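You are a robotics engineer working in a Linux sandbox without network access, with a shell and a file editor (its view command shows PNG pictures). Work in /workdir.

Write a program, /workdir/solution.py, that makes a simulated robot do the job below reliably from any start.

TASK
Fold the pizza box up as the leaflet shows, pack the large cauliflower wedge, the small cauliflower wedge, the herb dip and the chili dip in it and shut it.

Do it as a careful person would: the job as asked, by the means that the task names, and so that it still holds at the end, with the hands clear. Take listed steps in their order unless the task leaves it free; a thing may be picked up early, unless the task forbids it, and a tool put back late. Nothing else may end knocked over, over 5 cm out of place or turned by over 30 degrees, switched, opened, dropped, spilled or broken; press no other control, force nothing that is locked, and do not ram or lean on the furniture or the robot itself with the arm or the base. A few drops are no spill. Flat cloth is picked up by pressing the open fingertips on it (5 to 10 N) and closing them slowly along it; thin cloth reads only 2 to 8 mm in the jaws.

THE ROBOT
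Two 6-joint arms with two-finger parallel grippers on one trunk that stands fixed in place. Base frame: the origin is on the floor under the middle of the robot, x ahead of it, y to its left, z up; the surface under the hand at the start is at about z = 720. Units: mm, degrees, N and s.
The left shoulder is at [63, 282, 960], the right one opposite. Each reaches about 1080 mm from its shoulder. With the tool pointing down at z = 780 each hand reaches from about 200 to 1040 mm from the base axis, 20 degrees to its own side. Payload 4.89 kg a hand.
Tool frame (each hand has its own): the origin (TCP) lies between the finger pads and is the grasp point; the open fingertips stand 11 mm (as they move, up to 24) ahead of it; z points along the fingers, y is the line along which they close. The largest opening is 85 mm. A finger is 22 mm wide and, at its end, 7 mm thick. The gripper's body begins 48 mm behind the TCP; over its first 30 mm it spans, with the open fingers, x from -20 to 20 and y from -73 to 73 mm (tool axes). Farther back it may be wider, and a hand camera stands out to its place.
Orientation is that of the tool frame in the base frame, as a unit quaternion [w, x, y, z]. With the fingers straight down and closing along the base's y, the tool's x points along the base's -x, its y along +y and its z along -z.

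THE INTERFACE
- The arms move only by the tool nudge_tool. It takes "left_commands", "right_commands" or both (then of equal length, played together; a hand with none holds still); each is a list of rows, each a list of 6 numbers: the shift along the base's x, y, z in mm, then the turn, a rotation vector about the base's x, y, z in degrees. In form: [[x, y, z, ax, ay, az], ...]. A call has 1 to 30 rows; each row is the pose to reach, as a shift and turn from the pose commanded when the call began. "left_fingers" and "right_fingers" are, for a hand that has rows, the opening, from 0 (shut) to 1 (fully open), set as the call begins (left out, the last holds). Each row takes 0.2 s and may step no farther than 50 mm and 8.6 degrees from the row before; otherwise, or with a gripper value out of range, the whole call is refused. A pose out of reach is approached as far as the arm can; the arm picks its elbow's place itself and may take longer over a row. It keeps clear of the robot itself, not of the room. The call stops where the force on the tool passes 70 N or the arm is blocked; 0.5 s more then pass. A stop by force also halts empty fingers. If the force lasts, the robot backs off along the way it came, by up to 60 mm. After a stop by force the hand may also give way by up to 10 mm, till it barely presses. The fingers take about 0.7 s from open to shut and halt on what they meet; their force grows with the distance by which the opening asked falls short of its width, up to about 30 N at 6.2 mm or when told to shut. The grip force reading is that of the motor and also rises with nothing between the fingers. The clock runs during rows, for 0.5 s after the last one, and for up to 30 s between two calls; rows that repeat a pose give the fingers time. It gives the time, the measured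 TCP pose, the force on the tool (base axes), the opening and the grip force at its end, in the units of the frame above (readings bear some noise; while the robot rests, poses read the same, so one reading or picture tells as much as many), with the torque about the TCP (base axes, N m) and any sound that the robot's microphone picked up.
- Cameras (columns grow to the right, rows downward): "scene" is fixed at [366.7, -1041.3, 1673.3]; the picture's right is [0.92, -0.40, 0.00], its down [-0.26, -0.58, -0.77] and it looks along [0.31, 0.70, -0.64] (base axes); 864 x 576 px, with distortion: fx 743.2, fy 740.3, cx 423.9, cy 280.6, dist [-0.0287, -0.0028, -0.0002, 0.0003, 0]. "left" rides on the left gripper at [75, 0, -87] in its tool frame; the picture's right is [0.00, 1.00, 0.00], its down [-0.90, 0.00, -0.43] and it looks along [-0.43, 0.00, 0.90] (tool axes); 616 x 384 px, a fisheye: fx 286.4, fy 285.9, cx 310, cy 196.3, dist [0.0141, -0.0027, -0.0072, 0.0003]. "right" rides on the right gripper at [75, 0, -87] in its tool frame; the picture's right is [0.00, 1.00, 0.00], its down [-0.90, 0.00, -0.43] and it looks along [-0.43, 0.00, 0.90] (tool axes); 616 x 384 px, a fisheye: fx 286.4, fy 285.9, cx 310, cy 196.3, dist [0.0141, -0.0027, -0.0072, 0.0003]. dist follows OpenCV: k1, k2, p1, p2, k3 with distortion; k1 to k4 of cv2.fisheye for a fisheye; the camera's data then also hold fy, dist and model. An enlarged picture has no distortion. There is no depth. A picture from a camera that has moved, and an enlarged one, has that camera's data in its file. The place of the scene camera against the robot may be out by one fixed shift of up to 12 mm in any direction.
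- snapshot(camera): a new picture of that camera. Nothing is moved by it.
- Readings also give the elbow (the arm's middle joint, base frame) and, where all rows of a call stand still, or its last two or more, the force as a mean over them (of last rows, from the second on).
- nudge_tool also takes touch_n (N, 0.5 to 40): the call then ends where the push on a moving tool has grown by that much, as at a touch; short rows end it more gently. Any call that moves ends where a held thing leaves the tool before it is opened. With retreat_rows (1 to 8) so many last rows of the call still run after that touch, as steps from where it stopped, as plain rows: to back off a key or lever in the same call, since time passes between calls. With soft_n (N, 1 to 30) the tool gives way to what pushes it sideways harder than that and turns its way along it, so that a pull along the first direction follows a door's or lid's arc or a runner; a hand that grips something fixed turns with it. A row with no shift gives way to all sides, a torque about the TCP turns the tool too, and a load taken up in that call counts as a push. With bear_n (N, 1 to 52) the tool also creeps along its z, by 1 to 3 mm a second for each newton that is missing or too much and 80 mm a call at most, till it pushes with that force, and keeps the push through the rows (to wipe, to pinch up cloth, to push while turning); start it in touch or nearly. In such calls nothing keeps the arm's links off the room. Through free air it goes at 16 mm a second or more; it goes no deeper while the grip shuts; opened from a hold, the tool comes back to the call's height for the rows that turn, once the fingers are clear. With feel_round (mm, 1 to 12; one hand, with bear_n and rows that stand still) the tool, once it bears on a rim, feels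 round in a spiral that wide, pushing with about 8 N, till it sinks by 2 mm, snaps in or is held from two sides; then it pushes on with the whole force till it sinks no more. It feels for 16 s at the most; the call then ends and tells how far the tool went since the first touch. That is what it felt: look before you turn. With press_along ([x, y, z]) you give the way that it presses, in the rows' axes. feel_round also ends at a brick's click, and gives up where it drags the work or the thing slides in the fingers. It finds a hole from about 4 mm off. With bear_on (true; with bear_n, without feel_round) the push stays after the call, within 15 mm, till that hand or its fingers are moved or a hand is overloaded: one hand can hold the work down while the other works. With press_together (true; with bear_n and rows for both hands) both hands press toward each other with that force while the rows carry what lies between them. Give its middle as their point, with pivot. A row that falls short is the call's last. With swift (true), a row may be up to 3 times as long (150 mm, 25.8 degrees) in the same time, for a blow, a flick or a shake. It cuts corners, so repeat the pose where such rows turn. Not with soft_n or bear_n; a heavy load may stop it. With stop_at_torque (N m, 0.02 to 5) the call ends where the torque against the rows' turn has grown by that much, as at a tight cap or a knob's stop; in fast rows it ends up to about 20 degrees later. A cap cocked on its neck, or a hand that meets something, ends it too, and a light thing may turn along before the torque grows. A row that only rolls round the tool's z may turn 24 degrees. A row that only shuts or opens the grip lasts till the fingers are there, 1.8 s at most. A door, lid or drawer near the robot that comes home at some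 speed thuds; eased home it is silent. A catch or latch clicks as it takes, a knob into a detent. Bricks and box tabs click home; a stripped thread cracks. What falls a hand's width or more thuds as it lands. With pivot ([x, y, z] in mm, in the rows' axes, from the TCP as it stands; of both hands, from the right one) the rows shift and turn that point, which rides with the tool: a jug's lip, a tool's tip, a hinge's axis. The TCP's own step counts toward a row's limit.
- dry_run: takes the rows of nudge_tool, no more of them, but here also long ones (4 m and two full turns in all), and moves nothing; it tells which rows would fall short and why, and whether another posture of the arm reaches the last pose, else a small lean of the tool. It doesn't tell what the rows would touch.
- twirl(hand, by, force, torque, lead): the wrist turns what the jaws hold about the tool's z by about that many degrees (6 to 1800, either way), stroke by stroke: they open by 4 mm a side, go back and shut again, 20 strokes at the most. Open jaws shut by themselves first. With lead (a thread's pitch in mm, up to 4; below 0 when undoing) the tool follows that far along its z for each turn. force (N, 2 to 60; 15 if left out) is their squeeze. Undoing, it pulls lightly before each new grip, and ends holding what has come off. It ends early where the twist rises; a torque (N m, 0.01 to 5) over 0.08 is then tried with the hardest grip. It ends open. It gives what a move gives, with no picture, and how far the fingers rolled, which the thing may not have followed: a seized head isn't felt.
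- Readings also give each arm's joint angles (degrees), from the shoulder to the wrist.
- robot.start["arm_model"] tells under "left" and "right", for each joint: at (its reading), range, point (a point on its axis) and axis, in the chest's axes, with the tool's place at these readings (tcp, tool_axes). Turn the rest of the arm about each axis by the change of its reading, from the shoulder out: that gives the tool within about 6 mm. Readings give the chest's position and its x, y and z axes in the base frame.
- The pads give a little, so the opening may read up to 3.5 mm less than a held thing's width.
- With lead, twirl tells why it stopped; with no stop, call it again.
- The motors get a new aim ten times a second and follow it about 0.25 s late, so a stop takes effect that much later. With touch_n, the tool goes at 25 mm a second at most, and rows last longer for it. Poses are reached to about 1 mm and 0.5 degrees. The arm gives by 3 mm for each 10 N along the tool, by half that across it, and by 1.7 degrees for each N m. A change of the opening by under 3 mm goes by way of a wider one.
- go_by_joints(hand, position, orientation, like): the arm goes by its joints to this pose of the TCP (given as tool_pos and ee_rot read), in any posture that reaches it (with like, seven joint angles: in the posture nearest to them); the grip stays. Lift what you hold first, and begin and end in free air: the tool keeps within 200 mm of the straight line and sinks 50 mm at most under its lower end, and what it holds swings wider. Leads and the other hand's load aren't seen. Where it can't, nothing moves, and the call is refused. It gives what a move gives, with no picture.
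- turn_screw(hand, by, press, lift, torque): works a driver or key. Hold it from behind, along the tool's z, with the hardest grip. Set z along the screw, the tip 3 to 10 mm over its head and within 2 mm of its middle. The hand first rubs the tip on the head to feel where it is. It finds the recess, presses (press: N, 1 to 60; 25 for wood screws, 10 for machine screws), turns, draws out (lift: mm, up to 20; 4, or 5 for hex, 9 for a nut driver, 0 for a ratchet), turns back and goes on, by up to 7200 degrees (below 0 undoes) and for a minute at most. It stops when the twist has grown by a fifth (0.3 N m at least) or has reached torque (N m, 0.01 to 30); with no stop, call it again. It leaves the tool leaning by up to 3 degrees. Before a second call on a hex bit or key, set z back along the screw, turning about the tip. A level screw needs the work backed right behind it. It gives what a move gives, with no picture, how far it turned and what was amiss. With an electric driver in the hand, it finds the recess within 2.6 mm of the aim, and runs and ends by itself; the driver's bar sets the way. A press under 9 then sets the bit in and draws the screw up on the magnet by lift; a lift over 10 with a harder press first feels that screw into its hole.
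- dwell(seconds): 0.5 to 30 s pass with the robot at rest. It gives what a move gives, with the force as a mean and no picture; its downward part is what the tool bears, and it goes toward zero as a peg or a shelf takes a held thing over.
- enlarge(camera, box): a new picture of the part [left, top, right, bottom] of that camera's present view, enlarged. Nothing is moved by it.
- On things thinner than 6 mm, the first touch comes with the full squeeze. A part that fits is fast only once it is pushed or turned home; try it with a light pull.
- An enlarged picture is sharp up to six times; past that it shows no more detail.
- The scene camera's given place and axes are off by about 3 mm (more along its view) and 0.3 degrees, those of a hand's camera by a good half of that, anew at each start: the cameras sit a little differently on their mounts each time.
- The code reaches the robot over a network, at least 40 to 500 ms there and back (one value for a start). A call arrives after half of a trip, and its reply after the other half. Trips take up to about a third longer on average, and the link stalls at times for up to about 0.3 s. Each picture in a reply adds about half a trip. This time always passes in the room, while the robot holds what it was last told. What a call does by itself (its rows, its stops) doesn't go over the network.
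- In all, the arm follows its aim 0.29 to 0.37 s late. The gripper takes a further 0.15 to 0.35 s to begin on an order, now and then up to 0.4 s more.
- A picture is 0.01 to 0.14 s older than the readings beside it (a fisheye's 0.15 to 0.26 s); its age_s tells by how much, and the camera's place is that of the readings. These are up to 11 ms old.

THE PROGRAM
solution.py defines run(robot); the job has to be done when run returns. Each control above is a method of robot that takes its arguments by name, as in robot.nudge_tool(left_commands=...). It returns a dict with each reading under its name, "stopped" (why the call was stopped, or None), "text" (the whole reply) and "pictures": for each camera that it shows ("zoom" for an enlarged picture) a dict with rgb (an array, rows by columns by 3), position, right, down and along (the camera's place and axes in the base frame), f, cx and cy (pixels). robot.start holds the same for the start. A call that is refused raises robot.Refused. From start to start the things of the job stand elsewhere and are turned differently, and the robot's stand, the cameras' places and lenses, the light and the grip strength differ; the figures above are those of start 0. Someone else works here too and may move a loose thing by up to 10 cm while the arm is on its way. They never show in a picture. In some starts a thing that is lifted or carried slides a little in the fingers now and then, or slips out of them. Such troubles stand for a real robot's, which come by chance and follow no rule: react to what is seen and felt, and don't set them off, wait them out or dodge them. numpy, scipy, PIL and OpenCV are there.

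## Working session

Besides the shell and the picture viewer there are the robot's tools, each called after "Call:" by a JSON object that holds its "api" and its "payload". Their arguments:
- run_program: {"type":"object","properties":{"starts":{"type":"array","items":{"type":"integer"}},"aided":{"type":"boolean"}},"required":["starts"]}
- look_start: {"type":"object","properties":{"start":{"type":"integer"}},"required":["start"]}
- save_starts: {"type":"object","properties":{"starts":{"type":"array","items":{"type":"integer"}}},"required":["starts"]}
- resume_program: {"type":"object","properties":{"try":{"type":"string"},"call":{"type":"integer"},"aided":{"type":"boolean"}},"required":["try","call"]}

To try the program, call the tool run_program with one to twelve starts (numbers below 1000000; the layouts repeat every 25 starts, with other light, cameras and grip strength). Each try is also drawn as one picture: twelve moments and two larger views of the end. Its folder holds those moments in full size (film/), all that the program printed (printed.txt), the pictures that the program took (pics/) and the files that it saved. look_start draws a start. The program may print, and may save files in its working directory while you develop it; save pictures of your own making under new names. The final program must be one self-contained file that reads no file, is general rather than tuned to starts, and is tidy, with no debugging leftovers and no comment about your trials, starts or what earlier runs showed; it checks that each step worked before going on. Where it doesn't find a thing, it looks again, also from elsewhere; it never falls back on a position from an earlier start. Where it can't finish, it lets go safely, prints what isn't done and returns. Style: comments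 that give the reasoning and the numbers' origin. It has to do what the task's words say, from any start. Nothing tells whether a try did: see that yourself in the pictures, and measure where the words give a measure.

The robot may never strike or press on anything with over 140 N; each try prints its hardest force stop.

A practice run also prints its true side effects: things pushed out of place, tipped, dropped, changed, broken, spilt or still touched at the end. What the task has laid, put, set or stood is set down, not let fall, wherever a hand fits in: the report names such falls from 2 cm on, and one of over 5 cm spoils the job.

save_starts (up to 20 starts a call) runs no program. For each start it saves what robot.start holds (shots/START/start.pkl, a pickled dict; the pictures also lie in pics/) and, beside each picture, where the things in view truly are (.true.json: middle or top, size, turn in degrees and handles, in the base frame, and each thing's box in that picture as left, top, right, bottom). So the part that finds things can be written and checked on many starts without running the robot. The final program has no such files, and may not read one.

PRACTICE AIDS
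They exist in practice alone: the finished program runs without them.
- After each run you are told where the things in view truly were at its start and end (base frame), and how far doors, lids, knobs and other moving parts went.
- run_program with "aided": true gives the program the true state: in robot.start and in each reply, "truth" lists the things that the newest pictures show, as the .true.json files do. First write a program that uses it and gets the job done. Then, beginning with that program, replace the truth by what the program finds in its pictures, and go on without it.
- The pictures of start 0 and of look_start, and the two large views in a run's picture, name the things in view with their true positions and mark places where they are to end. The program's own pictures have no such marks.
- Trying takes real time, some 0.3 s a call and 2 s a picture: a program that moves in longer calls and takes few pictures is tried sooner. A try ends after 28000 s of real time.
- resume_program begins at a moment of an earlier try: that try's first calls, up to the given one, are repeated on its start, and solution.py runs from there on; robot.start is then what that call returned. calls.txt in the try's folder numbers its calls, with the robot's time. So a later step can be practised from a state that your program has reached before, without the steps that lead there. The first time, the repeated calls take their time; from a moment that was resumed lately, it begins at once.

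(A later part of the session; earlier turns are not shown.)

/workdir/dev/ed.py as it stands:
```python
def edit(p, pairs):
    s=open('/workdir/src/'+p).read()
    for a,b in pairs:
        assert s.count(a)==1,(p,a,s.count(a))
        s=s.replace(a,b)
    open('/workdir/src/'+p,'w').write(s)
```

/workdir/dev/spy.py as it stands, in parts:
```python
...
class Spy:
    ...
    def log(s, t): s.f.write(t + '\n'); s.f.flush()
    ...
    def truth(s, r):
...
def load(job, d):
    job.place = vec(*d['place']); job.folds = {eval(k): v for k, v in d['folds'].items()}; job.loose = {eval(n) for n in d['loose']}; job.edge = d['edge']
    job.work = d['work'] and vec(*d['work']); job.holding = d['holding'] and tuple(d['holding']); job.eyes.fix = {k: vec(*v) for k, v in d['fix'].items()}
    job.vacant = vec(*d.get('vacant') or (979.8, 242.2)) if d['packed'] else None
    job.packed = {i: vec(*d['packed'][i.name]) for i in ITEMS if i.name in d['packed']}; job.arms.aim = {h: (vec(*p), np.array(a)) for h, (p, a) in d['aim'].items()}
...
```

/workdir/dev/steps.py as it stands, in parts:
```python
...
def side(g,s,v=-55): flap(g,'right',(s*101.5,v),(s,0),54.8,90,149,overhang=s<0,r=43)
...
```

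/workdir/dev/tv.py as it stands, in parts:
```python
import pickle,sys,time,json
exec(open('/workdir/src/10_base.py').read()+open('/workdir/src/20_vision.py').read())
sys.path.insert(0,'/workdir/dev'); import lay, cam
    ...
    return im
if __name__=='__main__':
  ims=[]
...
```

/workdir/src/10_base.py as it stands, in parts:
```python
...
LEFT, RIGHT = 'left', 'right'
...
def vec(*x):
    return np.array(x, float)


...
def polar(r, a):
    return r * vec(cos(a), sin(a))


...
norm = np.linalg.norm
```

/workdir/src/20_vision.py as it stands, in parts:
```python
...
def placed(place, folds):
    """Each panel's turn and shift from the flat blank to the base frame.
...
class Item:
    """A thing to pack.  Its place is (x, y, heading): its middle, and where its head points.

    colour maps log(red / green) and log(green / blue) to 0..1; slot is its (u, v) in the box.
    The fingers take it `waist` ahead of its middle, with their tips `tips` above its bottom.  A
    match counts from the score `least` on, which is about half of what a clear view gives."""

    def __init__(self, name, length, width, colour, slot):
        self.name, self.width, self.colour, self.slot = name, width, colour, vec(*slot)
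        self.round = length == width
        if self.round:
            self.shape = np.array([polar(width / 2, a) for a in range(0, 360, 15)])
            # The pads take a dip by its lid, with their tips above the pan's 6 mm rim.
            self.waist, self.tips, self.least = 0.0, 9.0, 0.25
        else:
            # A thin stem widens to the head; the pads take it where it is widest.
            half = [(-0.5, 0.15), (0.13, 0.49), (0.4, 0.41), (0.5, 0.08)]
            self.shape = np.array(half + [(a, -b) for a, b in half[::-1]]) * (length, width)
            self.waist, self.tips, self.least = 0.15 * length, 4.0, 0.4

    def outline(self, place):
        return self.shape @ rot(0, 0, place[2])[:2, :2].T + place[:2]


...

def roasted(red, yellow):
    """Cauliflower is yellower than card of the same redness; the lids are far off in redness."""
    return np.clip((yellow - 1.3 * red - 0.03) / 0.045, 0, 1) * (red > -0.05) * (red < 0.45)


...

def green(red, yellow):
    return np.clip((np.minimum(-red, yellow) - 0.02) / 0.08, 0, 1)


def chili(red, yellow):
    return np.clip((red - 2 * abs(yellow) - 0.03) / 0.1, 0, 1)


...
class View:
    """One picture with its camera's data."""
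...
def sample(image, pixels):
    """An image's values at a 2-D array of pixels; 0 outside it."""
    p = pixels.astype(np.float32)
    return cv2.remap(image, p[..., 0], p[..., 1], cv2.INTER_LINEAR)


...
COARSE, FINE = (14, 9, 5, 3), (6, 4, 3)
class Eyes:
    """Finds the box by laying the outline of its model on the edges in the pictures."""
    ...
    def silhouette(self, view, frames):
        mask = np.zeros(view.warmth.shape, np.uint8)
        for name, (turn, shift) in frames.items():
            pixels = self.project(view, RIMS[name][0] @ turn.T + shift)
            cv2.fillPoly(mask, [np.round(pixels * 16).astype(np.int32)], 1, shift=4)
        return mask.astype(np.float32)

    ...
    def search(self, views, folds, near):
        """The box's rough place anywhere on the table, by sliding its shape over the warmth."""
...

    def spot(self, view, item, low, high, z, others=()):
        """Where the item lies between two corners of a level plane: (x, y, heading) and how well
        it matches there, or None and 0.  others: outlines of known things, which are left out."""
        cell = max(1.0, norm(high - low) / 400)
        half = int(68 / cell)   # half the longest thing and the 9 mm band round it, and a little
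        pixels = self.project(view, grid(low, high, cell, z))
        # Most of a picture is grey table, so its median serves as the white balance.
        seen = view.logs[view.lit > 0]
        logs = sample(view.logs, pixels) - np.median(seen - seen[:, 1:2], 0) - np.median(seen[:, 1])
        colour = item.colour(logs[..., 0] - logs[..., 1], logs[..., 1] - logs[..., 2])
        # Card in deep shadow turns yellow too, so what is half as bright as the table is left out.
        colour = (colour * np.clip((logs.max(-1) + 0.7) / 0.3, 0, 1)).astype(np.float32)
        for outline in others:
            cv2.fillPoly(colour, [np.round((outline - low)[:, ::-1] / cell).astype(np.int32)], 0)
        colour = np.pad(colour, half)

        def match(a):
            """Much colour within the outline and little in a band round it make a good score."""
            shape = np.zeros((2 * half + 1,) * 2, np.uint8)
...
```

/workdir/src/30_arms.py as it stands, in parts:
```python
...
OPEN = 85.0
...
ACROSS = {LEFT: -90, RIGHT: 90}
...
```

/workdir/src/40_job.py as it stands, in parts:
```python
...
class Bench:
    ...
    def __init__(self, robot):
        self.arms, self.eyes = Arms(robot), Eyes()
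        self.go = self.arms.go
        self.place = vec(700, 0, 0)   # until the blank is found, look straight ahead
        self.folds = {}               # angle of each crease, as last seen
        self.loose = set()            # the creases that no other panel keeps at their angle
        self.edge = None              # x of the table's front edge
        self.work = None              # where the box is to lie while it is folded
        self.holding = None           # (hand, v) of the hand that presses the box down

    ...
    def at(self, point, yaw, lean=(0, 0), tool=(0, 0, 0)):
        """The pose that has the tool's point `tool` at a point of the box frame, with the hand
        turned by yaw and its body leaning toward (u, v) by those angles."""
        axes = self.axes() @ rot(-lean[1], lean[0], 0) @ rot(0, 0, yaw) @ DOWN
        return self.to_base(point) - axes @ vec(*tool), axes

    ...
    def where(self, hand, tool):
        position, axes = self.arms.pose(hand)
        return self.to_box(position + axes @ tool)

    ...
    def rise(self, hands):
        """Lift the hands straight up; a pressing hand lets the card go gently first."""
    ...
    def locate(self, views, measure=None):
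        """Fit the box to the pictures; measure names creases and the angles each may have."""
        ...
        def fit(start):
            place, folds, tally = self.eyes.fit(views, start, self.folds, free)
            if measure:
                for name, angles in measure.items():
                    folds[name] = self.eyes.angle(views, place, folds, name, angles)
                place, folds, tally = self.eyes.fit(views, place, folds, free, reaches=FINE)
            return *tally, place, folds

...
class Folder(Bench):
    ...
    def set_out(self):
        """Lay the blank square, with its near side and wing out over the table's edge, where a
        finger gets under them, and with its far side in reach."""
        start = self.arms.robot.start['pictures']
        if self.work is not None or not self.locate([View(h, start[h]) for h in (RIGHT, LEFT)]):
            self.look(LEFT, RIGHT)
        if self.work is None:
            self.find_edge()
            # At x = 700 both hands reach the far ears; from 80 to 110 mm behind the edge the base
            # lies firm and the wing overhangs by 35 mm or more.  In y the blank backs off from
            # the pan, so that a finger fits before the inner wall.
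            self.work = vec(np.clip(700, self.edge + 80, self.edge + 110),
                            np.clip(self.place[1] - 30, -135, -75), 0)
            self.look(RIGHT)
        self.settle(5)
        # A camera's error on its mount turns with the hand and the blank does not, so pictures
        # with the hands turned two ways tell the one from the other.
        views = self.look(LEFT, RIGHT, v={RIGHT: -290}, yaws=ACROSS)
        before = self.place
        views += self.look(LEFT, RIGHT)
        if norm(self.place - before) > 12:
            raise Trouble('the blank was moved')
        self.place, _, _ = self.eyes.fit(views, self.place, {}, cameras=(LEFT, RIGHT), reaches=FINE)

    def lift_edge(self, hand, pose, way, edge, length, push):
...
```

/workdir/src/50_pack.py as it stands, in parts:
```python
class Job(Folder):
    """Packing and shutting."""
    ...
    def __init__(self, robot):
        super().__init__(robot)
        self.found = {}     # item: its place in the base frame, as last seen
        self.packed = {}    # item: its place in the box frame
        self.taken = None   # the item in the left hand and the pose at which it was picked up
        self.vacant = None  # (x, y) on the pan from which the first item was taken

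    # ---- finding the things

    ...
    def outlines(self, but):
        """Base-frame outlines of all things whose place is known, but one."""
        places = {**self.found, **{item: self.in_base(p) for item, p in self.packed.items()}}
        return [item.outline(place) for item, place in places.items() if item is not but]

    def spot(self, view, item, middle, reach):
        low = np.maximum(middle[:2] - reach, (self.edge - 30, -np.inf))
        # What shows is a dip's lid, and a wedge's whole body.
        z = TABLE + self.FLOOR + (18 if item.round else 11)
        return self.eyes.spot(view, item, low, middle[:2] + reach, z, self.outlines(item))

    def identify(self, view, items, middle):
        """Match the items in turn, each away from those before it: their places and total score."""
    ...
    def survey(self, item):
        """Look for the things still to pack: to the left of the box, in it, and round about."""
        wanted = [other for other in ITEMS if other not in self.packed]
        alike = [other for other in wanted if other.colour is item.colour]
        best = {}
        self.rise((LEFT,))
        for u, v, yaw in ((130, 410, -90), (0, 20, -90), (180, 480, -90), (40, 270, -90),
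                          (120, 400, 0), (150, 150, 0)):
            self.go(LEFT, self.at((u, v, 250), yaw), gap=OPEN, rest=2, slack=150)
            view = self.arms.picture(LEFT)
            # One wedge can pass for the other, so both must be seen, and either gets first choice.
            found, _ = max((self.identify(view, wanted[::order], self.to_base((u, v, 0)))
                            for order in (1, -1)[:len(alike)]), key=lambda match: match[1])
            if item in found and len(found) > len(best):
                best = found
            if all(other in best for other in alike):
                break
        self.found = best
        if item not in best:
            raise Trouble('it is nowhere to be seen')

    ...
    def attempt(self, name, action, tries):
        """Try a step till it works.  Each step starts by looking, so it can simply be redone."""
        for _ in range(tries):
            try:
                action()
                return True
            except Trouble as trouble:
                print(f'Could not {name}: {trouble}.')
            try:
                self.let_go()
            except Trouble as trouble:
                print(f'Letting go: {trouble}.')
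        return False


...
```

View /workdir/pics/a.png

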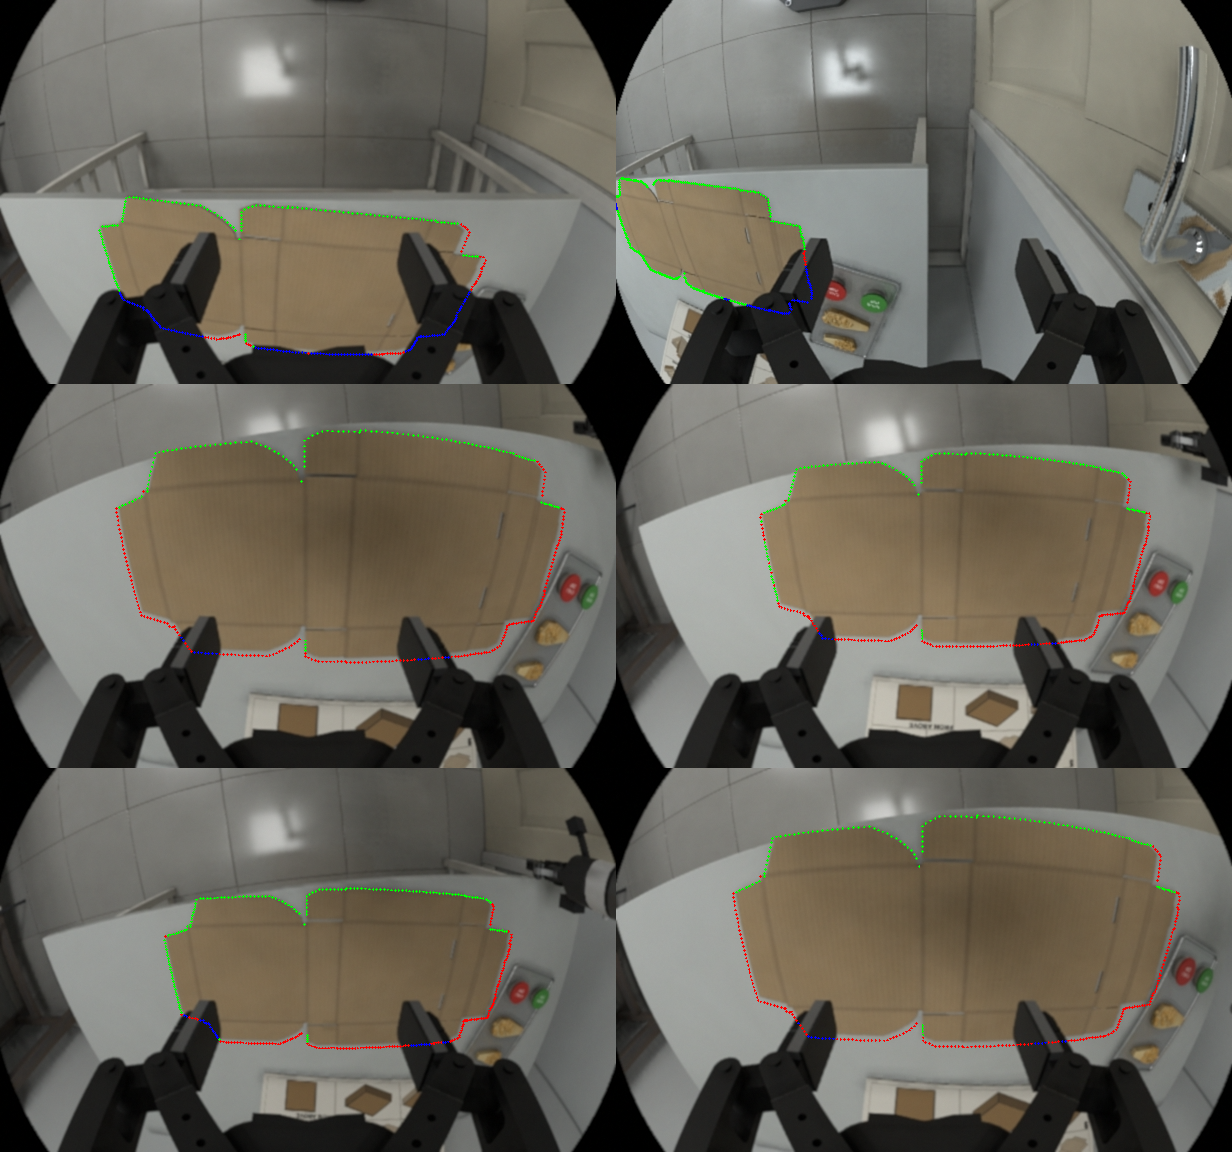

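```bash
cd /workdir/dev; cat > tcal.py <<'E'
from tv import *
import os,glob
from multiprocessing import Pool
cv2.setNumThreads(1)
def one(d):
    fs=sorted(glob.glob(d+'/pics/*_left.png')+glob.glob(d+'/pics/*_right.png'))
    cs=[json.load(open(f[:-4]+'.json')) for f in fs]
    # calibration = last ACROSS pair followed by a straight pair, early on
    k=None
    for i in range(2,min(len(fs)-3,30)):
        if [('left' in os.path.basename(f)) for f in fs[i:i+4]]==[True,False,True,False] and abs(cs[i]['right'][0])>0.9 and abs(cs[i+2]['right'][1])>0.9: k=i;break
    if k is None: return None
    V=[View(n,cam.load(f)) for n,f in zip((LEFT,RIGHT)*2,fs[k:k+4])]
    E=Eyes(); p=E.search(V[2:],{},vec(700,-100,0)); p,_,t0=E.fit(V[2:],p,{})
    single=[E.fit([v],p,{})[2] for v in V]
    q,_,t1=E.fit(V,p,{},cameras=(LEFT,RIGHT),reaches=FINE)
    after=[E.fit([v],q,{})[2] for v in V]
    fx={h:E.fix[h].copy() for h in E.fix}
    E=Eyes(); q2,_,t2=E.fit(V,p,{},cameras=(LEFT,RIGHT),reaches=(9,6,4,3))
    return f"{os.path.basename(d)} before {[round(a/b,2) for a,b in single]} after {[round(a/b,2) for a,b in after]} L {fx[LEFT]} R {fx[RIGHT]} dq {norm(q2-q):.1f} dfix {max(norm(E.fix[h]-fx[h]) for h in fx):.1f}".replace('np.float64','')
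if __name__=='__main__':
    for r in Pool(2).map(one,sorted(glob.glob('/workdir/runs/06[45]*')+glob.glob('/workdir/runs/070*'))): print(r)
E
time python3 tcal.py
```

```text
064_start12 before [(0.9), (0.92), (1.0), (0.97)] after [(0.91), (0.94), (0.99), (0.98)] L [-1.2 -0.3 -0.   0.1 -0.  -0.1] R [ 0.8  1.1  3.2 -0.   0.  -0. ] dq 0.0 dfix 0.0
064_start13 before [(0.97), (0.98), (0.99), (0.98)] after [(0.96), (0.98), (0.99), (0.98)] L [-0.1  1.8 -1.4 -0.1  0.  -0.2] R [ 1.1  1.3  1.6  0.   0.1 -0.1] dq 0.0 dfix 0.0
064_start14 before [(0.95), (0.98), (0.98), (0.98)] after [(0.96), (0.99), (0.98), (0.98)] L [-0.4  0.6  1.7 -0.   0.1 -0. ] R [ 1.5 -0.4 -1.7 -0.   0.2 -0. ] dq 0.0 dfix 0.0
064_start15 before [(0.98), (0.92), (0.99), (0.98)] after [(0.97), (0.93), (0.99), (0.98)] L [ 1.2  0.6 -2.1 -0.   0.  -0.1] R [-0.3  0.9 -0.2 -0.  -0.   0. ] dq 0.0 dfix 0.0
064_start16 before [(0.89), (0.98), (0.95), (0.98)] after [(0.9), (0.99), (0.98), (0.98)] L [ 0.1  0.9 -3.1 -0.   0.   0. ] R [ 0.8  1.6  2.  -0.2  0.  -0. ] dq 0.0 dfix 0.0
064_start17 before [(0.94), (0.98), (0.97), (0.98)] after [(0.96), (0.98), (0.98), (0.98)] L [-0.1 -1.7  0.3  0.1  0.  -0. ] R [ 1.4  0.4  0.8 -0.1  0.  -0. ] dq 0.0 dfix 0.0
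064_start18 before [(0.99), (0.98), (0.99), (0.97)] after [(0.99), (0.98), (0.99), (0.97)] L [ 0.1  2.1 -1.8 -0.1 -0.1 -0. ] R [1.3 0.1 0.3 0.  0.1 0.1] dq 0.0 dfix 0.0
065_start19 before [(0.92), (0.94), (0.97), (0.93)] after [(0.91), (0.94), (0.97), (0.99)] L [-0.3  1.8 -0.3 -0.1  0.   0. ] R [ 0.1  1.8 -2.2 -0.2 -0.  -0. ] dq 0.0 dfix 0.0
065_start20 before [(0.99), (0.72), (0.99), (0.64)] after [(0.98), (0.97), (0.96), (0.98)] L [-0.2  0.8 -2.5 -0.1 -0.  -0. ] R [ 0.2  1.2 -5.6 -0.1  0.1  0.1] dq 0.0 dfix 0.0
065_start21 before [(0.99), (0.98), (1.0), (0.98)] after [(0.98), (0.98), (0.99), (0.98)] L [-1.   1.2 -1.  -0.1  0.   0.2] R [ 0.4  0.2 -0.4 -0.1  0.   0.1] dq 0.0 dfix 0.0
065_start22 before [(0.75), (0.97), (0.86), (0.98)] after [(0.97), (0.98), (0.99), (0.99)] L [ 0.7  1.7 -4.8 -0.1  0.1 -0.1] R [ 0.7  1.2 -0.2 -0.1  0.1  0.1] dq 0.0 dfix 0.0
065_start23 before [(0.97), (0.99), (0.99), (0.97)] after [(0.96), (0.99), (0.99), (0.97)] L [ 1.3  2.  -0.4 -0.1  0.2 -0.1] R [ 1.  -0.8  1.1 -0.2  0.1  0.1] dq 0.0 dfix 0.0
065_start24 before [(0.98), (0.98), (0.99), (0.98)] after [(0.99), (0.98), (0.99), (0.98)] L [ 0.5  0.7  0.1 -0.1  0.1  0.1] R [ 0.3  0.8  0.9 -0.   0.  -0. ] dq 0.0 dfix 0.0
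070_start100 before [(0.91), (0.92), (0.99), (0.98)] after [(0.91), (0.92), (0.99), (0.98)] L [ 0.4  1.7 -1.  -0.1  0.   0. ] R [-0.6  2.4 -0.4 -0.2 -0.  -0. ] dq 0.0 dfix 0.0
070_start101 before [(0.96), (0.76), (0.98), (0.95)] after [(0.96), (0.76), (0.99), (0.95)] L [ 1.1  0.8 -2.8  0.  -0.1  0. ] R [ 0.3  1.3  1.5 -0.1 -0.  -0. ] dq 0.0 dfix 0.0
070_start102 before [(0.91), (0.96), (0.99), (0.97)] after [(0.91), (0.95), (0.98), (0.97)] L [ 0.1  0.8 -1.5 -0.   0.1 -0.1] R [ 0.7  0.3 -1.5 -0.   0.1 -0.1] dq 0.0 dfix 0.0
070_start103 before [(0.99), (0.94), (0.99), (0.97)] after [(0.99), (0.95), (0.99), (0.99)] L [-0.4  0.3 -1.9 -0.  -0.1  0. ] R [ 1.4  2.1  2.9 -0.   0.1 -0. ] dq 0.0 dfix 0.0
070_start104 before [(0.97), (0.99), (0.99), (0.97)] after [(0.97), (0.99), (0.99), (0.97)] L [ 1.   2.7 -1.  -0.2  0.   0.1] R [-0.1 -0.7 -0.6 -0.   0.   0. ] dq 0.0 dfix 0.0
070_start105 before [(0.97), (0.97), (0.96), (0.89)] after [(0.96), (0.97), (0.98), (0.98)] L [ 0.8  1.8 -2.9 -0.1 -0.1  0.1] R [-0.1  0.5 -2.5  0.   0.1  0.1] dq 0.0 dfix 0.0
070_start106 before [(0.96), (0.84), (0.99), (0.93)] after [(0.96), (0.83), (0.99), (0.93)] L [-0.2  0.1 -2.7 -0.  -0.1  0. ] R [ 2.1  0.1 -0.2 -0.   0.1  0.1] dq 0.0 dfix 0.0
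070_start107 before [(0.97), (0.99), (1.0), (1.0)] after [(0.97), (0.99), (1.0), (1.0)] L [ 1.3  1.9 -0.1 -0.1 -0.1  0. ] R [ 0.6  3.   0.8 -0.1  0.  -0. ] dq 0.0 dfix 0.0
070_start108 before [(0.94), (0.7), (0.91), (0.88)] after [(0.94), (0.7), (0.95), (0.87)] L [-0.3  0.3 -1.5  0.  -0.  -0. ] R [ 1.4 -1.3  1.8 -0.   0.   0.1] dq 0.0 dfix 0.0
070_start113 before [(0.97), (0.99), (0.99), (0.98)] after [(0.98), (0.98), (1.0), (0.98)] L [ 0.3  1.2  1.5 -0.1  0.1 -0. ] R [ 1.   1.4 -1.2 -0.   0.1 -0.2] dq 0.0 dfix 0.0
070_start117 before [(1.0), (0.97), (0.99), (0.98)] after [(1.0), (0.97), (0.99), (0.98)] L [-0.4  2.2  0.1 -0.2  0.   0. ] R [ 1.4  0.4 -0.7  0.   0.2 -0. ] dq 0.0 dfix 0.0
070_start119 before [(0.96), (0.5), (0.9), (0.49)] after [(0.97), (0.95), (1.0), (0.99)] L [ 1.2  0.1 -4.4 -0.1  0.  -0. ] R [ 0.7  2.  -9.  -0.1  0.1 -0.1] dq 0.0 dfix 0.0
real	0m31.509s
user	1m1.225s
sys	0m0.513s
```

```bash
cd /workdir; cat dev/ed.py; python3 - <<'E'
import sys; sys.path.insert(0,'dev')
from ed import edit
edit('src/20_vision.py',[
('''    colour maps log(red / green) and log(green / blue) to 0..1; slot is its (u, v) in the box.
    The fingers take it `waist` ahead of its middle, with their tips `tips` above its bottom.  A
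    match counts from the score `least` on, which is about half of what a clear view gives."""''',
'''    colour maps log(red / green), log(green / blue) and whether card lies behind to 0..1; slot is
    its (u, v) in the box.  The fingers take it `waist` ahead of its middle, with their tips `tips`
    above its bottom.  A match counts from the score `least` on; a clear view gives about 0.85."""'''),
('''def roasted(red, yellow):
    """Cauliflower is yellower than card of the same redness; the lids are far off in redness."""
    return np.clip((yellow - 1.3 * red - 0.03) / 0.045, 0, 1) * (red > -0.05) * (red < 0.45)
''','''def roasted(red, yellow, card):
    """Cauliflower is yellower than card of the same redness; the lids are far off in redness.

    Glare washes that small difference out, so against grey half the credit is for being brown."""
    yellower = np.clip((yellow - 1.3 * red - 0.03) / 0.045, 0, 1)
    brown = np.clip((yellow - 0.9 * red - 0.02) / 0.05, 0, 1)
    return np.where(card, yellower, (yellower + brown) / 2) * (red > -0.05) * (red < 0.45)
'''),
('def green(red, yellow):','def green(red, yellow, _):'),
('def chili(red, yellow):','def chili(red, yellow, _):'),
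('''    def spot(self, view, item, low, high, z, others=()):
        """Where the item lies between two corners of a level plane: (x, y, heading) and how well
        it matches there, or None and 0.  others: outlines of known things, which are left out."""''',
'''    def spot(self, view, item, low, high, z, frames, others):
        """Where the item lies between two corners of a level plane: (x, y, heading) and how well
        it matches there, or None and 0.

        frames are the box's panels; others are the outlines of known things, which are left out."""'''),
('''        colour = item.colour(logs[..., 0] - logs[..., 1], logs[..., 1] - logs[..., 2])
''','''        card = sample(self.silhouette(view, frames), pixels) > 0
        colour = item.colour(logs[..., 0] - logs[..., 1], logs[..., 1] - logs[..., 2], card)
'''),
])
edit('src/40_job.py',[
('''        self.edge = None              # x of the table's front edge
''','''        self.unsure = LEFT, RIGHT     # the cameras whose error on the mount is not known yet
        self.edge = None              # x of the table's front edge
'''),
('self.eyes.fit(views, start, self.folds, free)\n','self.eyes.fit(views, start, self.folds, free, self.unsure)\n'),
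('''        self.place, _, _ = self.eyes.fit(views, self.place, {}, cameras=(LEFT, RIGHT), reaches=FINE)
''','''        self.place, _, _ = self.eyes.fit(views, self.place, {}, cameras=self.unsure)
        self.unsure = ()
'''),
])
edit('src/50_pack.py',[
('''        self.vacant = None  # (x, y) on the pan from which the first item was taken
''','''        self.vacant = None  # (x, y) on the pan from which the first item was taken
        self.failures = 0   # how often the present step has failed
'''),
('''        return self.eyes.spot(view, item, low, middle[:2] + reach, z, self.outlines(item))
''','''        return self.eyes.spot(view, item, low, middle[:2] + reach, z,
                              placed(self.place, self.folds), self.outlines(item))
'''),
('''        best = {}
        self.rise((LEFT,))
''','''        best = {}
        # Glare moves with the camera, so each new try looks from a little to one side.
        aside = vec(*polar(50 * min(self.failures, 1), 135 * self.failures), 0)
        self.rise((LEFT,))
'''),
('self.at((u, v, 250), yaw), gap=OPEN','self.at(aside + (u, v, 250), yaw), gap=OPEN'),
('''        for _ in range(tries):
            try:
                action()''','''        for self.failures in range(tries):
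            try:
                action()'''),
])
E
cat dev/build.py; cat dev/spy.py | head -80; grep -n "eyes.fit" src/*.py
```

```text
def edit(p, pairs):
    s=open('/workdir/src/'+p).read()
    for a,b in pairs:
        assert s.count(a)==1,(p,a,s.count(a))
        s=s.replace(a,b)
    open('/workdir/src/'+p,'w').write(s)
"""build.py final | dev [LAST] | res RUN STEP [LAST]   (dev/hook.py, if it exists, defines HOOK)"""
import sys,glob,json,os
src=''.join(open(f).read() for f in sorted(glob.glob('/workdir/src/*.py')))
mode=sys.argv[1]
if mode!='final':
    state,first,call=None,0,0; rest=sys.argv[2:]
    if mode=='res':
        run=glob.glob(f'/workdir/runs/{sys.argv[2]}' + ('' if '_' in sys.argv[2] else '_*'))[0]; first=int(sys.argv[3]); rest=sys.argv[4:]
        f=glob.glob(run+'/**/log.txt',recursive=True)[0]
        l=[l for l in open(f) if l.startswith(f'STEP {first} ')][0].split(' ',4); call=int(l[3]); state=json.loads(l[4]); print(os.path.basename(run),'call',call)
    hook=open('/workdir/dev/hook.py').read() if os.path.exists('/workdir/dev/hook.py') else 'def HOOK(job, spy): pass\n'
    src+=f'\nSTATE={state!r}\nFIRST={first}\nLAST={int(rest[0]) if rest else 99}\nCALL0={call}\n'+open('/workdir/dev/spy.py').read()+hook
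open('/workdir/solution.py','w').write(src); compile(src,'s','exec')

# ---------------- development only
import sys, json, traceback
np.set_printoptions(precision=1, suppress=True, linewidth=220)
class Spy:
    def __init__(s, robot):
        s.r = robot; s.start = robot.start; s.Refused = robot.Refused; s.n = CALL0; s.f = open('log.txt', 'w'); s.prev = {}; s.job = None; s.T = {}; s.fits = []; s.rows = []; s.step = 0
    def log(s, t): s.f.write(t + '\n'); s.f.flush()
    def who(s):
        out = []; f = sys._getframe(2)
        while f and f.f_code.co_name not in ('attempt', 'run'):
            if f.f_code.co_name not in ('move', 'go', '<lambda>', '<listcomp>', 'call'): out.append(f.f_code.co_name)
            f = f.f_back
        return '<'.join(out[:3])
    def truth(s, r):
        T = {t['name'].replace('pizza box ', ''): t for t in r.get('truth') or []}
        if not T: return
        s.T.update(T); b = T.get('pizza box', {})
        ab = lambda n: ''.join(w[0] for w in n.split()).upper() + ('d' if n == 'lid' else '')
        ch = ' '.join(f"{ab(n)}={t['now']:.1f}" for n, t in sorted(T.items()) if 'now' in t and 'door' not in n and abs(t['now'] - s.prev.get(n, 0)) > 0.6)
        s.prev.update({n: t['now'] for n, t in T.items() if 'now' in t})
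        for n, t in T.items():
            if ('wedge' in n or 'dip' in n or 'pan' in n) and (t['centre'], t['yaw'], t['tilt']) != s.prev.get(n):
                s.prev[n] = (t['centre'], t['yaw'], t['tilt']); ch += f" {n[:7]}{s.prev[n]}"
        s.log(f"      TRUE box {b.get('centre')} {round(b['yaw'] % 360 - 180) if b else ''} tilt {b.get('tilt')} | {ch}")
    def __getattr__(s, name):
        def call(**kw):
            r = getattr(s.r, name)(**kw); s.n += 1; j = s.job
            t = f"#{s.n} {r.get('t', 0):.0f}s {s.who()}"
            if name == 'nudge_tool':
                for h in (LEFT, RIGHT):
                    if h + '_commands' in kw:
                        p = vec(*r[h + '_tool_pos']); aim = j.arms.aim[h][0] + kw[h + '_commands'][-1][:3]
                        s.rows += [(s.step, s.who(), h, j.to_box(j.arms.aim[h][0] + c[:3]), j.axes().T @ rot(*c[3:]) @ j.arms.aim[h][1], j.place.copy()) for c in kw[h + '_commands']]
                        t += f" {h[0].upper()}{j.to_box(p)} e{(p - aim) @ j.axes()} F{vec(*r[h + '_contact_force']) @ j.axes()} g{r[h + '_finger_gap']}"
                st = r['stopped'] or ''; t += ' TOUCH' if 'as was asked' in st else ' ' + st[:110]
            if name == 'nudge_tool' and any(w in r['text'] for w in ('short', 'reach')): t += ' TEXT ' + ' '.join(l for l in r['text'].split('\n') if 'short' in l or 'reach' in l)[:700] + str([k for k in r if not k.startswith(('left', 'right', 'chest'))]) + str(r['left_joint angles']) + str(r['right_joint angles'])
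            if name == 'dwell': t += f" gL{r['left_finger_gap']} gR{r['right_finger_gap']}"
            if r.get('heard'): t += f" HEARD {r['heard']}"
            s.log(t.replace('  ', ' ').replace('[ ', '['))
            if name == 'snapshot': s.truth(r)
            return r
        return call
def dump(job):
    f = lambda d: {repr(k): float(v) for k, v in d.items()}
    return dict(place=job.place.tolist(), folds=f(job.folds), loose=[repr(n) for n in job.loose], edge=job.edge and float(job.edge), work=None if job.work is None else job.work.tolist(), holding=job.holding, vacant=None if job.vacant is None else job.vacant.tolist(),
                fix={k: v.tolist() for k, v in job.eyes.fix.items()}, packed={i.name: p.tolist() for i, p in job.packed.items()},
                aim={h: (p.tolist(), a.tolist()) for h, (p, a) in job.arms.aim.items()})
def load(job, d):
    job.place = vec(*d['place']); job.folds = {eval(k): v for k, v in d['folds'].items()}; job.loose = {eval(n) for n in d['loose']}; job.edge = d['edge']
    job.work = d['work'] and vec(*d['work']); job.holding = d['holding'] and tuple(d['holding']); job.eyes.fix = {k: vec(*v) for k, v in d['fix'].items()}
    job.vacant = vec(*d.get('vacant') or (979.8, 242.2)) if d['packed'] else None
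    job.packed = {i: vec(*d['packed'][i.name]) for i in ITEMS if i.name in d['packed']}; job.arms.aim = {h: (vec(*p), np.array(a)) for h, (p, a) in d['aim'].items()}
def run(robot):
    spy = Spy(robot); job = spy.job = Job(spy)
    if STATE: load(job, STATE)
    loc, fit, spot = job.locate, job.eyes.fit, job.eyes.spot
    def fit2(*a, **k):
        r = fit(*a, **k); spy.fits.append(r); spy.tally = r[2]
        if k.get('cameras'): spy.log(f"      CAL {r[0]} {spy.tally} {job.eyes.fix[LEFT][:3]} {job.eyes.fix[LEFT][3:].round(2).tolist()} {job.eyes.fix[RIGHT][:3]} {job.eyes.fix[RIGHT][3:].round(2).tolist()}")
        return r
    def loc2(*a, **k):
        spy.fits = []; ok = loc(*a, **k); n = len(spy.fits) // 2; b = max((spy.fits[n - 1], spy.fits[-1]), key=lambda r: r[2][0]); spy.tally = b[2]; sh = lambda n: n if isinstance(n, str) else n[0] + ''.join('-+'[x > 0] for x in n[1:])
        spy.log(f"      SEEN {'' if ok else 'FAILED'} {job.place} {spy.tally} " + ' '.join(f'{sh(n)}={v:.0f}' for n, v in b[1].items() if n in job.loose or (len(a) > 1 and a[1] and n in a[1]))); return ok
    def spot2(view, item, *a, **k):
        p = spot(view, item, *a, **k); spy.log(f"      SPOT {item.name[:7]} {p[0]} {p[1]:.2f}"); return p
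    job.locate, job.eyes.fit, job.eyes.spot = loc2, fit2, spot2
    HOOK(job, spy)
    for i, step in enumerate(job.steps()):
        if not FIRST <= i <= LAST: continue
        spy.step = i; spy.log(f'STEP {i} call {spy.n} ' + json.dumps(dump(job)))
        if not job.attempt(*step):
            print('FAILED', step[0]); break
    else:
        print('ok'); spy.log(f'STEP {min(i, LAST) + 1} call {spy.n} ' + json.dumps(dump(job)))
    import pickle; pickle.dump(spy.rows, open('rows.pkl', 'wb'))
src/40_job.py:129:            place, folds, tally = self.eyes.fit(views, start, self.folds, free)
src/40_job.py:133:                place, folds, tally = self.eyes.fit(views, place, folds, free, reaches=FINE)
src/40_job.py:269:        self.place, _, _ = self.eyes.fit(views, self.place, {}, cameras=(LEFT, RIGHT), reaches=FINE)Traceback (most recent call last):
  File "<stdin>", line 3, in <module>
  File "/workdir/dev/ed.py", line 2, in edit
    s=open('/workdir/src/'+p).read()
      ~~~~^^^^^^^^^^^^^^^^^^^
FileNotFoundError: [Errno 2] No such file or directory: '/workdir/src/src/20_vision.py'
```

```bash
cd /workdir; python3 - <<'E'
import sys; sys.path.insert(0,'dev')
from ed import edit
edit('20_vision.py',[
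('''    colour maps log(red / green) and log(green / blue) to 0..1; slot is its (u, v) in the box.
    The fingers take it `waist` ahead of its middle, with their tips `tips` above its bottom.  A
    match counts from the score `least` on, which is about half of what a clear view gives."""''',
'''    colour maps log(red / green), log(green / blue) and whether card lies behind to 0..1; slot is
    its (u, v) in the box.  The fingers take it `waist` ahead of its middle, with their tips `tips`
    above its bottom.  A match counts from the score `least` on; a clear view gives about 0.85."""'''),
('''def roasted(red, yellow):
    """Cauliflower is yellower than card of the same redness; the lids are far off in redness."""
    return np.clip((yellow - 1.3 * red - 0.03) / 0.045, 0, 1) * (red > -0.05) * (red < 0.45)
''','''def roasted(red, yellow, card):
    """Cauliflower is yellower than card of the same redness; the lids are far off in redness.

    Glare washes that small difference out, so against grey half the credit is for being brown."""
    yellower = np.clip((yellow - 1.3 * red - 0.03) / 0.045, 0, 1)
    brown = np.clip((yellow - 0.9 * red - 0.02) / 0.05, 0, 1)
    return np.where(card, yellower, (yellower + brown) / 2) * (red > -0.05) * (red < 0.45)
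'''),
('def green(red, yellow):','def green(red, yellow, _):'),
('def chili(red, yellow):','def chili(red, yellow, _):'),
('''    def spot(self, view, item, low, high, z, others=()):
        """Where the item lies between two corners of a level plane: (x, y, heading) and how well
        it matches there, or None and 0.  others: outlines of known things, which are left out."""''',
'''    def spot(self, view, item, low, high, z, frames, others):
        """Where the item lies between two corners of a level plane: (x, y, heading) and how well
        it matches there, or None and 0.

        frames are the box's panels; others are outlines of known things, which are left out."""'''),
('''        colour = item.colour(logs[..., 0] - logs[..., 1], logs[..., 1] - logs[..., 2])
''','''        card = sample(self.silhouette(view, frames), pixels) > 0
        colour = item.colour(logs[..., 0] - logs[..., 1], logs[..., 1] - logs[..., 2], card)
'''),
])
edit('40_job.py',[
('''        self.edge = None              # x of the table's front edge
''','''        self.unsure = LEFT, RIGHT     # the cameras whose error on the mount is not known yet
        self.edge = None              # x of the table's front edge
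'''),
('self.eyes.fit(views, start, self.folds, free)\n','self.eyes.fit(views, start, self.folds, free, self.unsure)\n'),
('''        self.place, _, _ = self.eyes.fit(views, self.place, {}, cameras=(LEFT, RIGHT), reaches=FINE)
''','''        self.place, _, _ = self.eyes.fit(views, self.place, {}, cameras=self.unsure)
        self.unsure = ()
'''),
])
edit('50_pack.py',[
('''        self.vacant = None  # (x, y) on the pan from which the first item was taken
''','''        self.vacant = None  # (x, y) on the pan from which the first item was taken
        self.failures = 0   # how often the present step has failed
'''),
('''        return self.eyes.spot(view, item, low, middle[:2] + reach, z, self.outlines(item))
''','''        return self.eyes.spot(view, item, low, middle[:2] + reach, z,
                              placed(self.place, self.folds), self.outlines(item))
'''),
('''        best = {}
        self.rise((LEFT,))
''','''        best = {}
        # Glare moves with the camera, so each new try looks from a little to one side.
        aside = vec(*polar(50 * min(self.failures, 1), 135 * self.failures), 0)
        self.rise((LEFT,))
'''),
('self.at((u, v, 250), yaw), gap=OPEN','self.at(aside + (u, v, 250), yaw), gap=OPEN'),
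('''        for _ in range(tries):
            try:
                action()''','''        for failures in range(tries):
            self.failures = failures
            try:
                action()'''),
])
E
sed -i "s/^def load(job, d):/def load(job, d):\n    job.unsure = () if d['work'] else job.unsure/" dev/spy.py
cd dev; cat > tv3.py <<'E'
# regression of the new locate (free mounts) on start pictures and on the first single looks
import glob,os,json,pickle,sys,time
exec(''.join(open(f).read() for f in sorted(glob.glob('/workdir/src/*.py'))))
sys.path.insert(0,'/workdir/dev'); import lay,cam
np.set_printoptions(precision=1,suppress=True,linewidth=200)
from multiprocessing import Pool
cv2.setNumThreads(1)
class R: pass
def job():
    r=R(); r.start=pickle.load(open('/workdir/shots/0/start.pkl','rb')); return Job(r)
def one(d):
    s=int(d.split('start')[1]); b=lay.truth(s%25)['pizza box']; T=vec(*b['centre'][:2],b['yaw']%360-180)
    fs=sorted(glob.glob(d+'/pics/*_left.png')+glob.glob(d+'/pics/*_right.png')); out=os.path.basename(d)
    V=lambda f: View('left' if 'left' in os.path.basename(f) else 'right',cam.load(f))
    for grp in (fs[:2][::-1],fs[2:3]):
        for un in ((),(LEFT,RIGHT)):
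            j=job(); j.unsure=un; fit=j.eyes.fit; ta=[]
            def f2(*a,**k): r=fit(*a,**k); ta.append(r[2]); return r
            j.eyes.fit=f2; t=time.time(); ok=j.locate([V(f) for f in grp]); g=max(ta,key=lambda t:t[0])
            out+=f" | {int(ok)} {g[0]/max(1,g[1]):.2f} {j.place-T} {time.time()-t:.1f}s"
    return out
if __name__=='__main__':
    for r in Pool(2).map(one,sorted(glob.glob('/workdir/runs/06[45]*')+glob.glob('/workdir/runs/070*'))): print(r)
E
time python3 tv3.py
```

```text
064_start12 | 1 0.96 [ 1.5 -0.3  0.2] 0.5s | 1 0.97 [ 1.2 -1.5  0.3] 0.7s | 1 1.00 [-1.1 -2.   0.4] 0.3s | 1 0.99 [-1.3 -2.   0.4] 0.4s
064_start13 | 1 0.96 [-1.6 -2.3  0.4] 0.4s | 1 0.97 [-0.8 -3.   0.3] 0.8s | 1 0.98 [-0.5 -2.7  0.2] 0.3s | 1 0.98 [-0.3 -2.7  0.2] 0.4s
064_start14 | 1 1.00 [ 1.  -4.3 -0.1] 0.4s | 1 1.00 [ 2.  -4.4 -0.3] 0.7s | 1 0.99 [ 1.6 -4.3 -0.2] 0.3s | 1 0.99 [ 1.8 -4.5 -0.2] 0.4s
064_start15 | 1 0.96 [-1.1  0.   0.2] 0.5s | 1 0.96 [ 0.5 -2.1  0.1] 0.8s | 1 1.00 [-1.4  0.1 -0. ] 0.2s | 1 1.00 [-0.9 -0.1  0. ] 0.4s
064_start16 | 1 0.96 [-2.  -1.7 -0.1] 0.5s | 1 0.96 [-0.1 -1.8 -0.1] 0.6s | 1 1.00 [-2.7 -2.2 -0.1] 0.3s | 1 1.00 [-2.8 -2.5 -0.1] 0.3s
064_start17 | 1 0.97 [ 0.5 -2.4 -0.3] 0.4s | 1 0.98 [ 2.1 -2.9 -0.3] 0.7s | 1 0.99 [-0.5 -1.5 -0.2] 0.3s | 1 0.98 [-0.  -2.5 -0.2] 0.4s
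064_start18 | 1 0.97 [-0.1 -2.3 -0.3] 0.5s | 1 0.99 [ 1.3 -2.2 -0.3] 0.7s | 1 0.98 [ 0.9 -3.  -0.4] 0.3s | 1 0.98 [ 1.3 -3.  -0.4] 0.5s
065_start19 | 1 0.99 [-2.2 -1.  -0.4] 0.4s | 1 0.98 [ 0.  -2.1 -0.4] 0.6s | 1 0.83 [-0.4 -0.2 -0.4] 0.2s | 1 0.96 [ 0.4 -1.  -0.4] 0.4s
065_start20 | 1 0.88 [ 0.3 -0.1  0.5] 0.5s | 1 0.97 [ 3.6 -3.3  0.5] 0.8s | 0 0.46 [-56. -12.   4.] 0.5s | 1 0.99 [ 2.8 -1.3  0.5] 0.3s
065_start21 | 1 0.98 [-0.  -0.9 -0.2] 0.4s | 1 0.98 [ 1.1 -0.7 -0.2] 0.7s | 1 0.99 [ 0.6 -1.5 -0.2] 0.2s | 1 0.99 [ 1.2 -1.7 -0.2] 0.4s
065_start22 | 1 0.97 [-2.  -2.6  0.4] 0.4s | 1 0.97 [-0.2 -3.8  0.1] 0.6s | 1 1.00 [-1.7 -3.2  0.2] 0.3s | 1 1.00 [-1.1 -3.   0.2] 0.4s
065_start23 | 1 0.93 [-0.2 -5.7 -0.1] 0.4s | 1 0.93 [ 0.3 -4.9 -0.3] 0.7s | 1 0.99 [-0.6 -5.2 -0.3] 0.3s | 1 1.00 [-0.6 -4.6 -0.3] 0.4s
065_start24 | 1 0.94 [-0.4 -1.6  0.3] 0.6s | 1 0.94 [ 0.8 -2.2  0.4] 0.8s | 1 0.98 [-1.  -1.8  0.4] 0.3s | 1 0.98 [-0.2 -2.   0.4] 0.4s
070_start100 | 1 0.97 [-3.2 -0.6  0.4] 0.6s | 1 0.97 [-2.  -1.8  0.5] 0.7s | 1 0.98 [-4.9  0.6  0.4] 0.3s | 1 1.00 [-3.8  0.8  0.3] 0.5s
070_start101 | 1 0.98 [-1.9 -0.6 -0.3] 0.5s | 1 0.97 [ 0.4 -2.2 -0.4] 0.7s | 1 0.98 [-2.2 -0.3 -0.2] 0.3s | 1 0.98 [-2.2 -0.3 -0.3] 0.5s
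070_start102 | 1 0.98 [-0.9 -0.9  0.3] 0.4s | 1 0.98 [ 1.2 -1.9  0.2] 0.6s | 1 0.99 [ 0.4 -0.3  0.1] 0.3s | 1 1.00 [ 1.5 -0.2  0.1] 0.4s
070_start103 | 1 0.98 [-3.  -2.3  0.2] 0.5s | 1 1.00 [-1.3 -2.4  0.2] 0.7s | 1 0.99 [-2.9 -3.8  0.2] 0.3s | 1 0.99 [-3.3 -3.7  0.2] 0.4s
070_start104 | 1 0.98 [-0.1 -1.9  0.5] 0.4s | 1 0.98 [ 1.  -3.6  0.4] 0.6s | 1 1.00 [ 0.  -1.6  0.3] 0.3s | 1 1.00 [ 0.5 -1.7  0.3] 0.4s
070_start105 | 1 0.94 [-0.  -1.  -0.2] 0.5s | 1 0.95 [ 2.6 -2.5 -0.2] 0.7s | 1 0.93 [-1.1 -1.7 -0.4] 0.3s | 1 1.00 [ 1.1 -2.6 -0.3] 0.4s
070_start106 | 1 0.92 [-0.8 -3.4  0.2] 0.5s | 1 0.94 [ 1.2 -2.9  0.2] 0.7s | 1 0.99 [-1.7 -3.9  0.3] 0.3s | 1 0.99 [-1.1 -3.7  0.2] 0.4s
070_start107 | 1 0.96 [-4.4 -2.1  0.2] 0.4s | 1 0.95 [-2.4 -3.3  0.3] 0.7s | 1 0.97 [-4.1 -0.9  0.4] 0.3s | 1 0.97 [-3.5 -1.3  0.4] 0.5s
070_start108 | 1 0.99 [ 1.9 -1.8  0.2] 0.5s | 1 1.00 [ 1.8 -2.2  0.1] 0.7s | 1 0.95 [ 0.1 -4.   0.3] 0.3s | 1 0.95 [ 0.1 -4.1  0.3] 0.4s
070_start113 | 1 0.98 [-0.4 -3.5  0.3] 0.4s | 1 0.98 [ 0.5 -3.5  0.3] 0.7s | 1 0.98 [ 0.7 -1.2  0.2] 0.3s | 1 0.98 [ 1.1 -2.   0.2] 0.4s
070_start117 | 1 0.97 [ 1.1 -3.8 -0.3] 0.5s | 1 0.99 [ 1.  -3.2 -0.2] 0.9s | 1 0.98 [ 1.8 -4.  -0.2] 0.3s | 1 0.98 [ 2.1 -4.2 -0.2] 0.3s
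070_start119 | 1 0.85 [-1.4  1.5 -0.5] 0.4s | 1 0.97 [ 3.4 -3.3 -0.4] 0.7s | 0 0.38 [-114.   38.    6.] 0.3s | 1 0.96 [ 5.  -2.  -0.4] 0.4s
real	0m24.229s
user	0m45.642s
sys	0m1.301s
```

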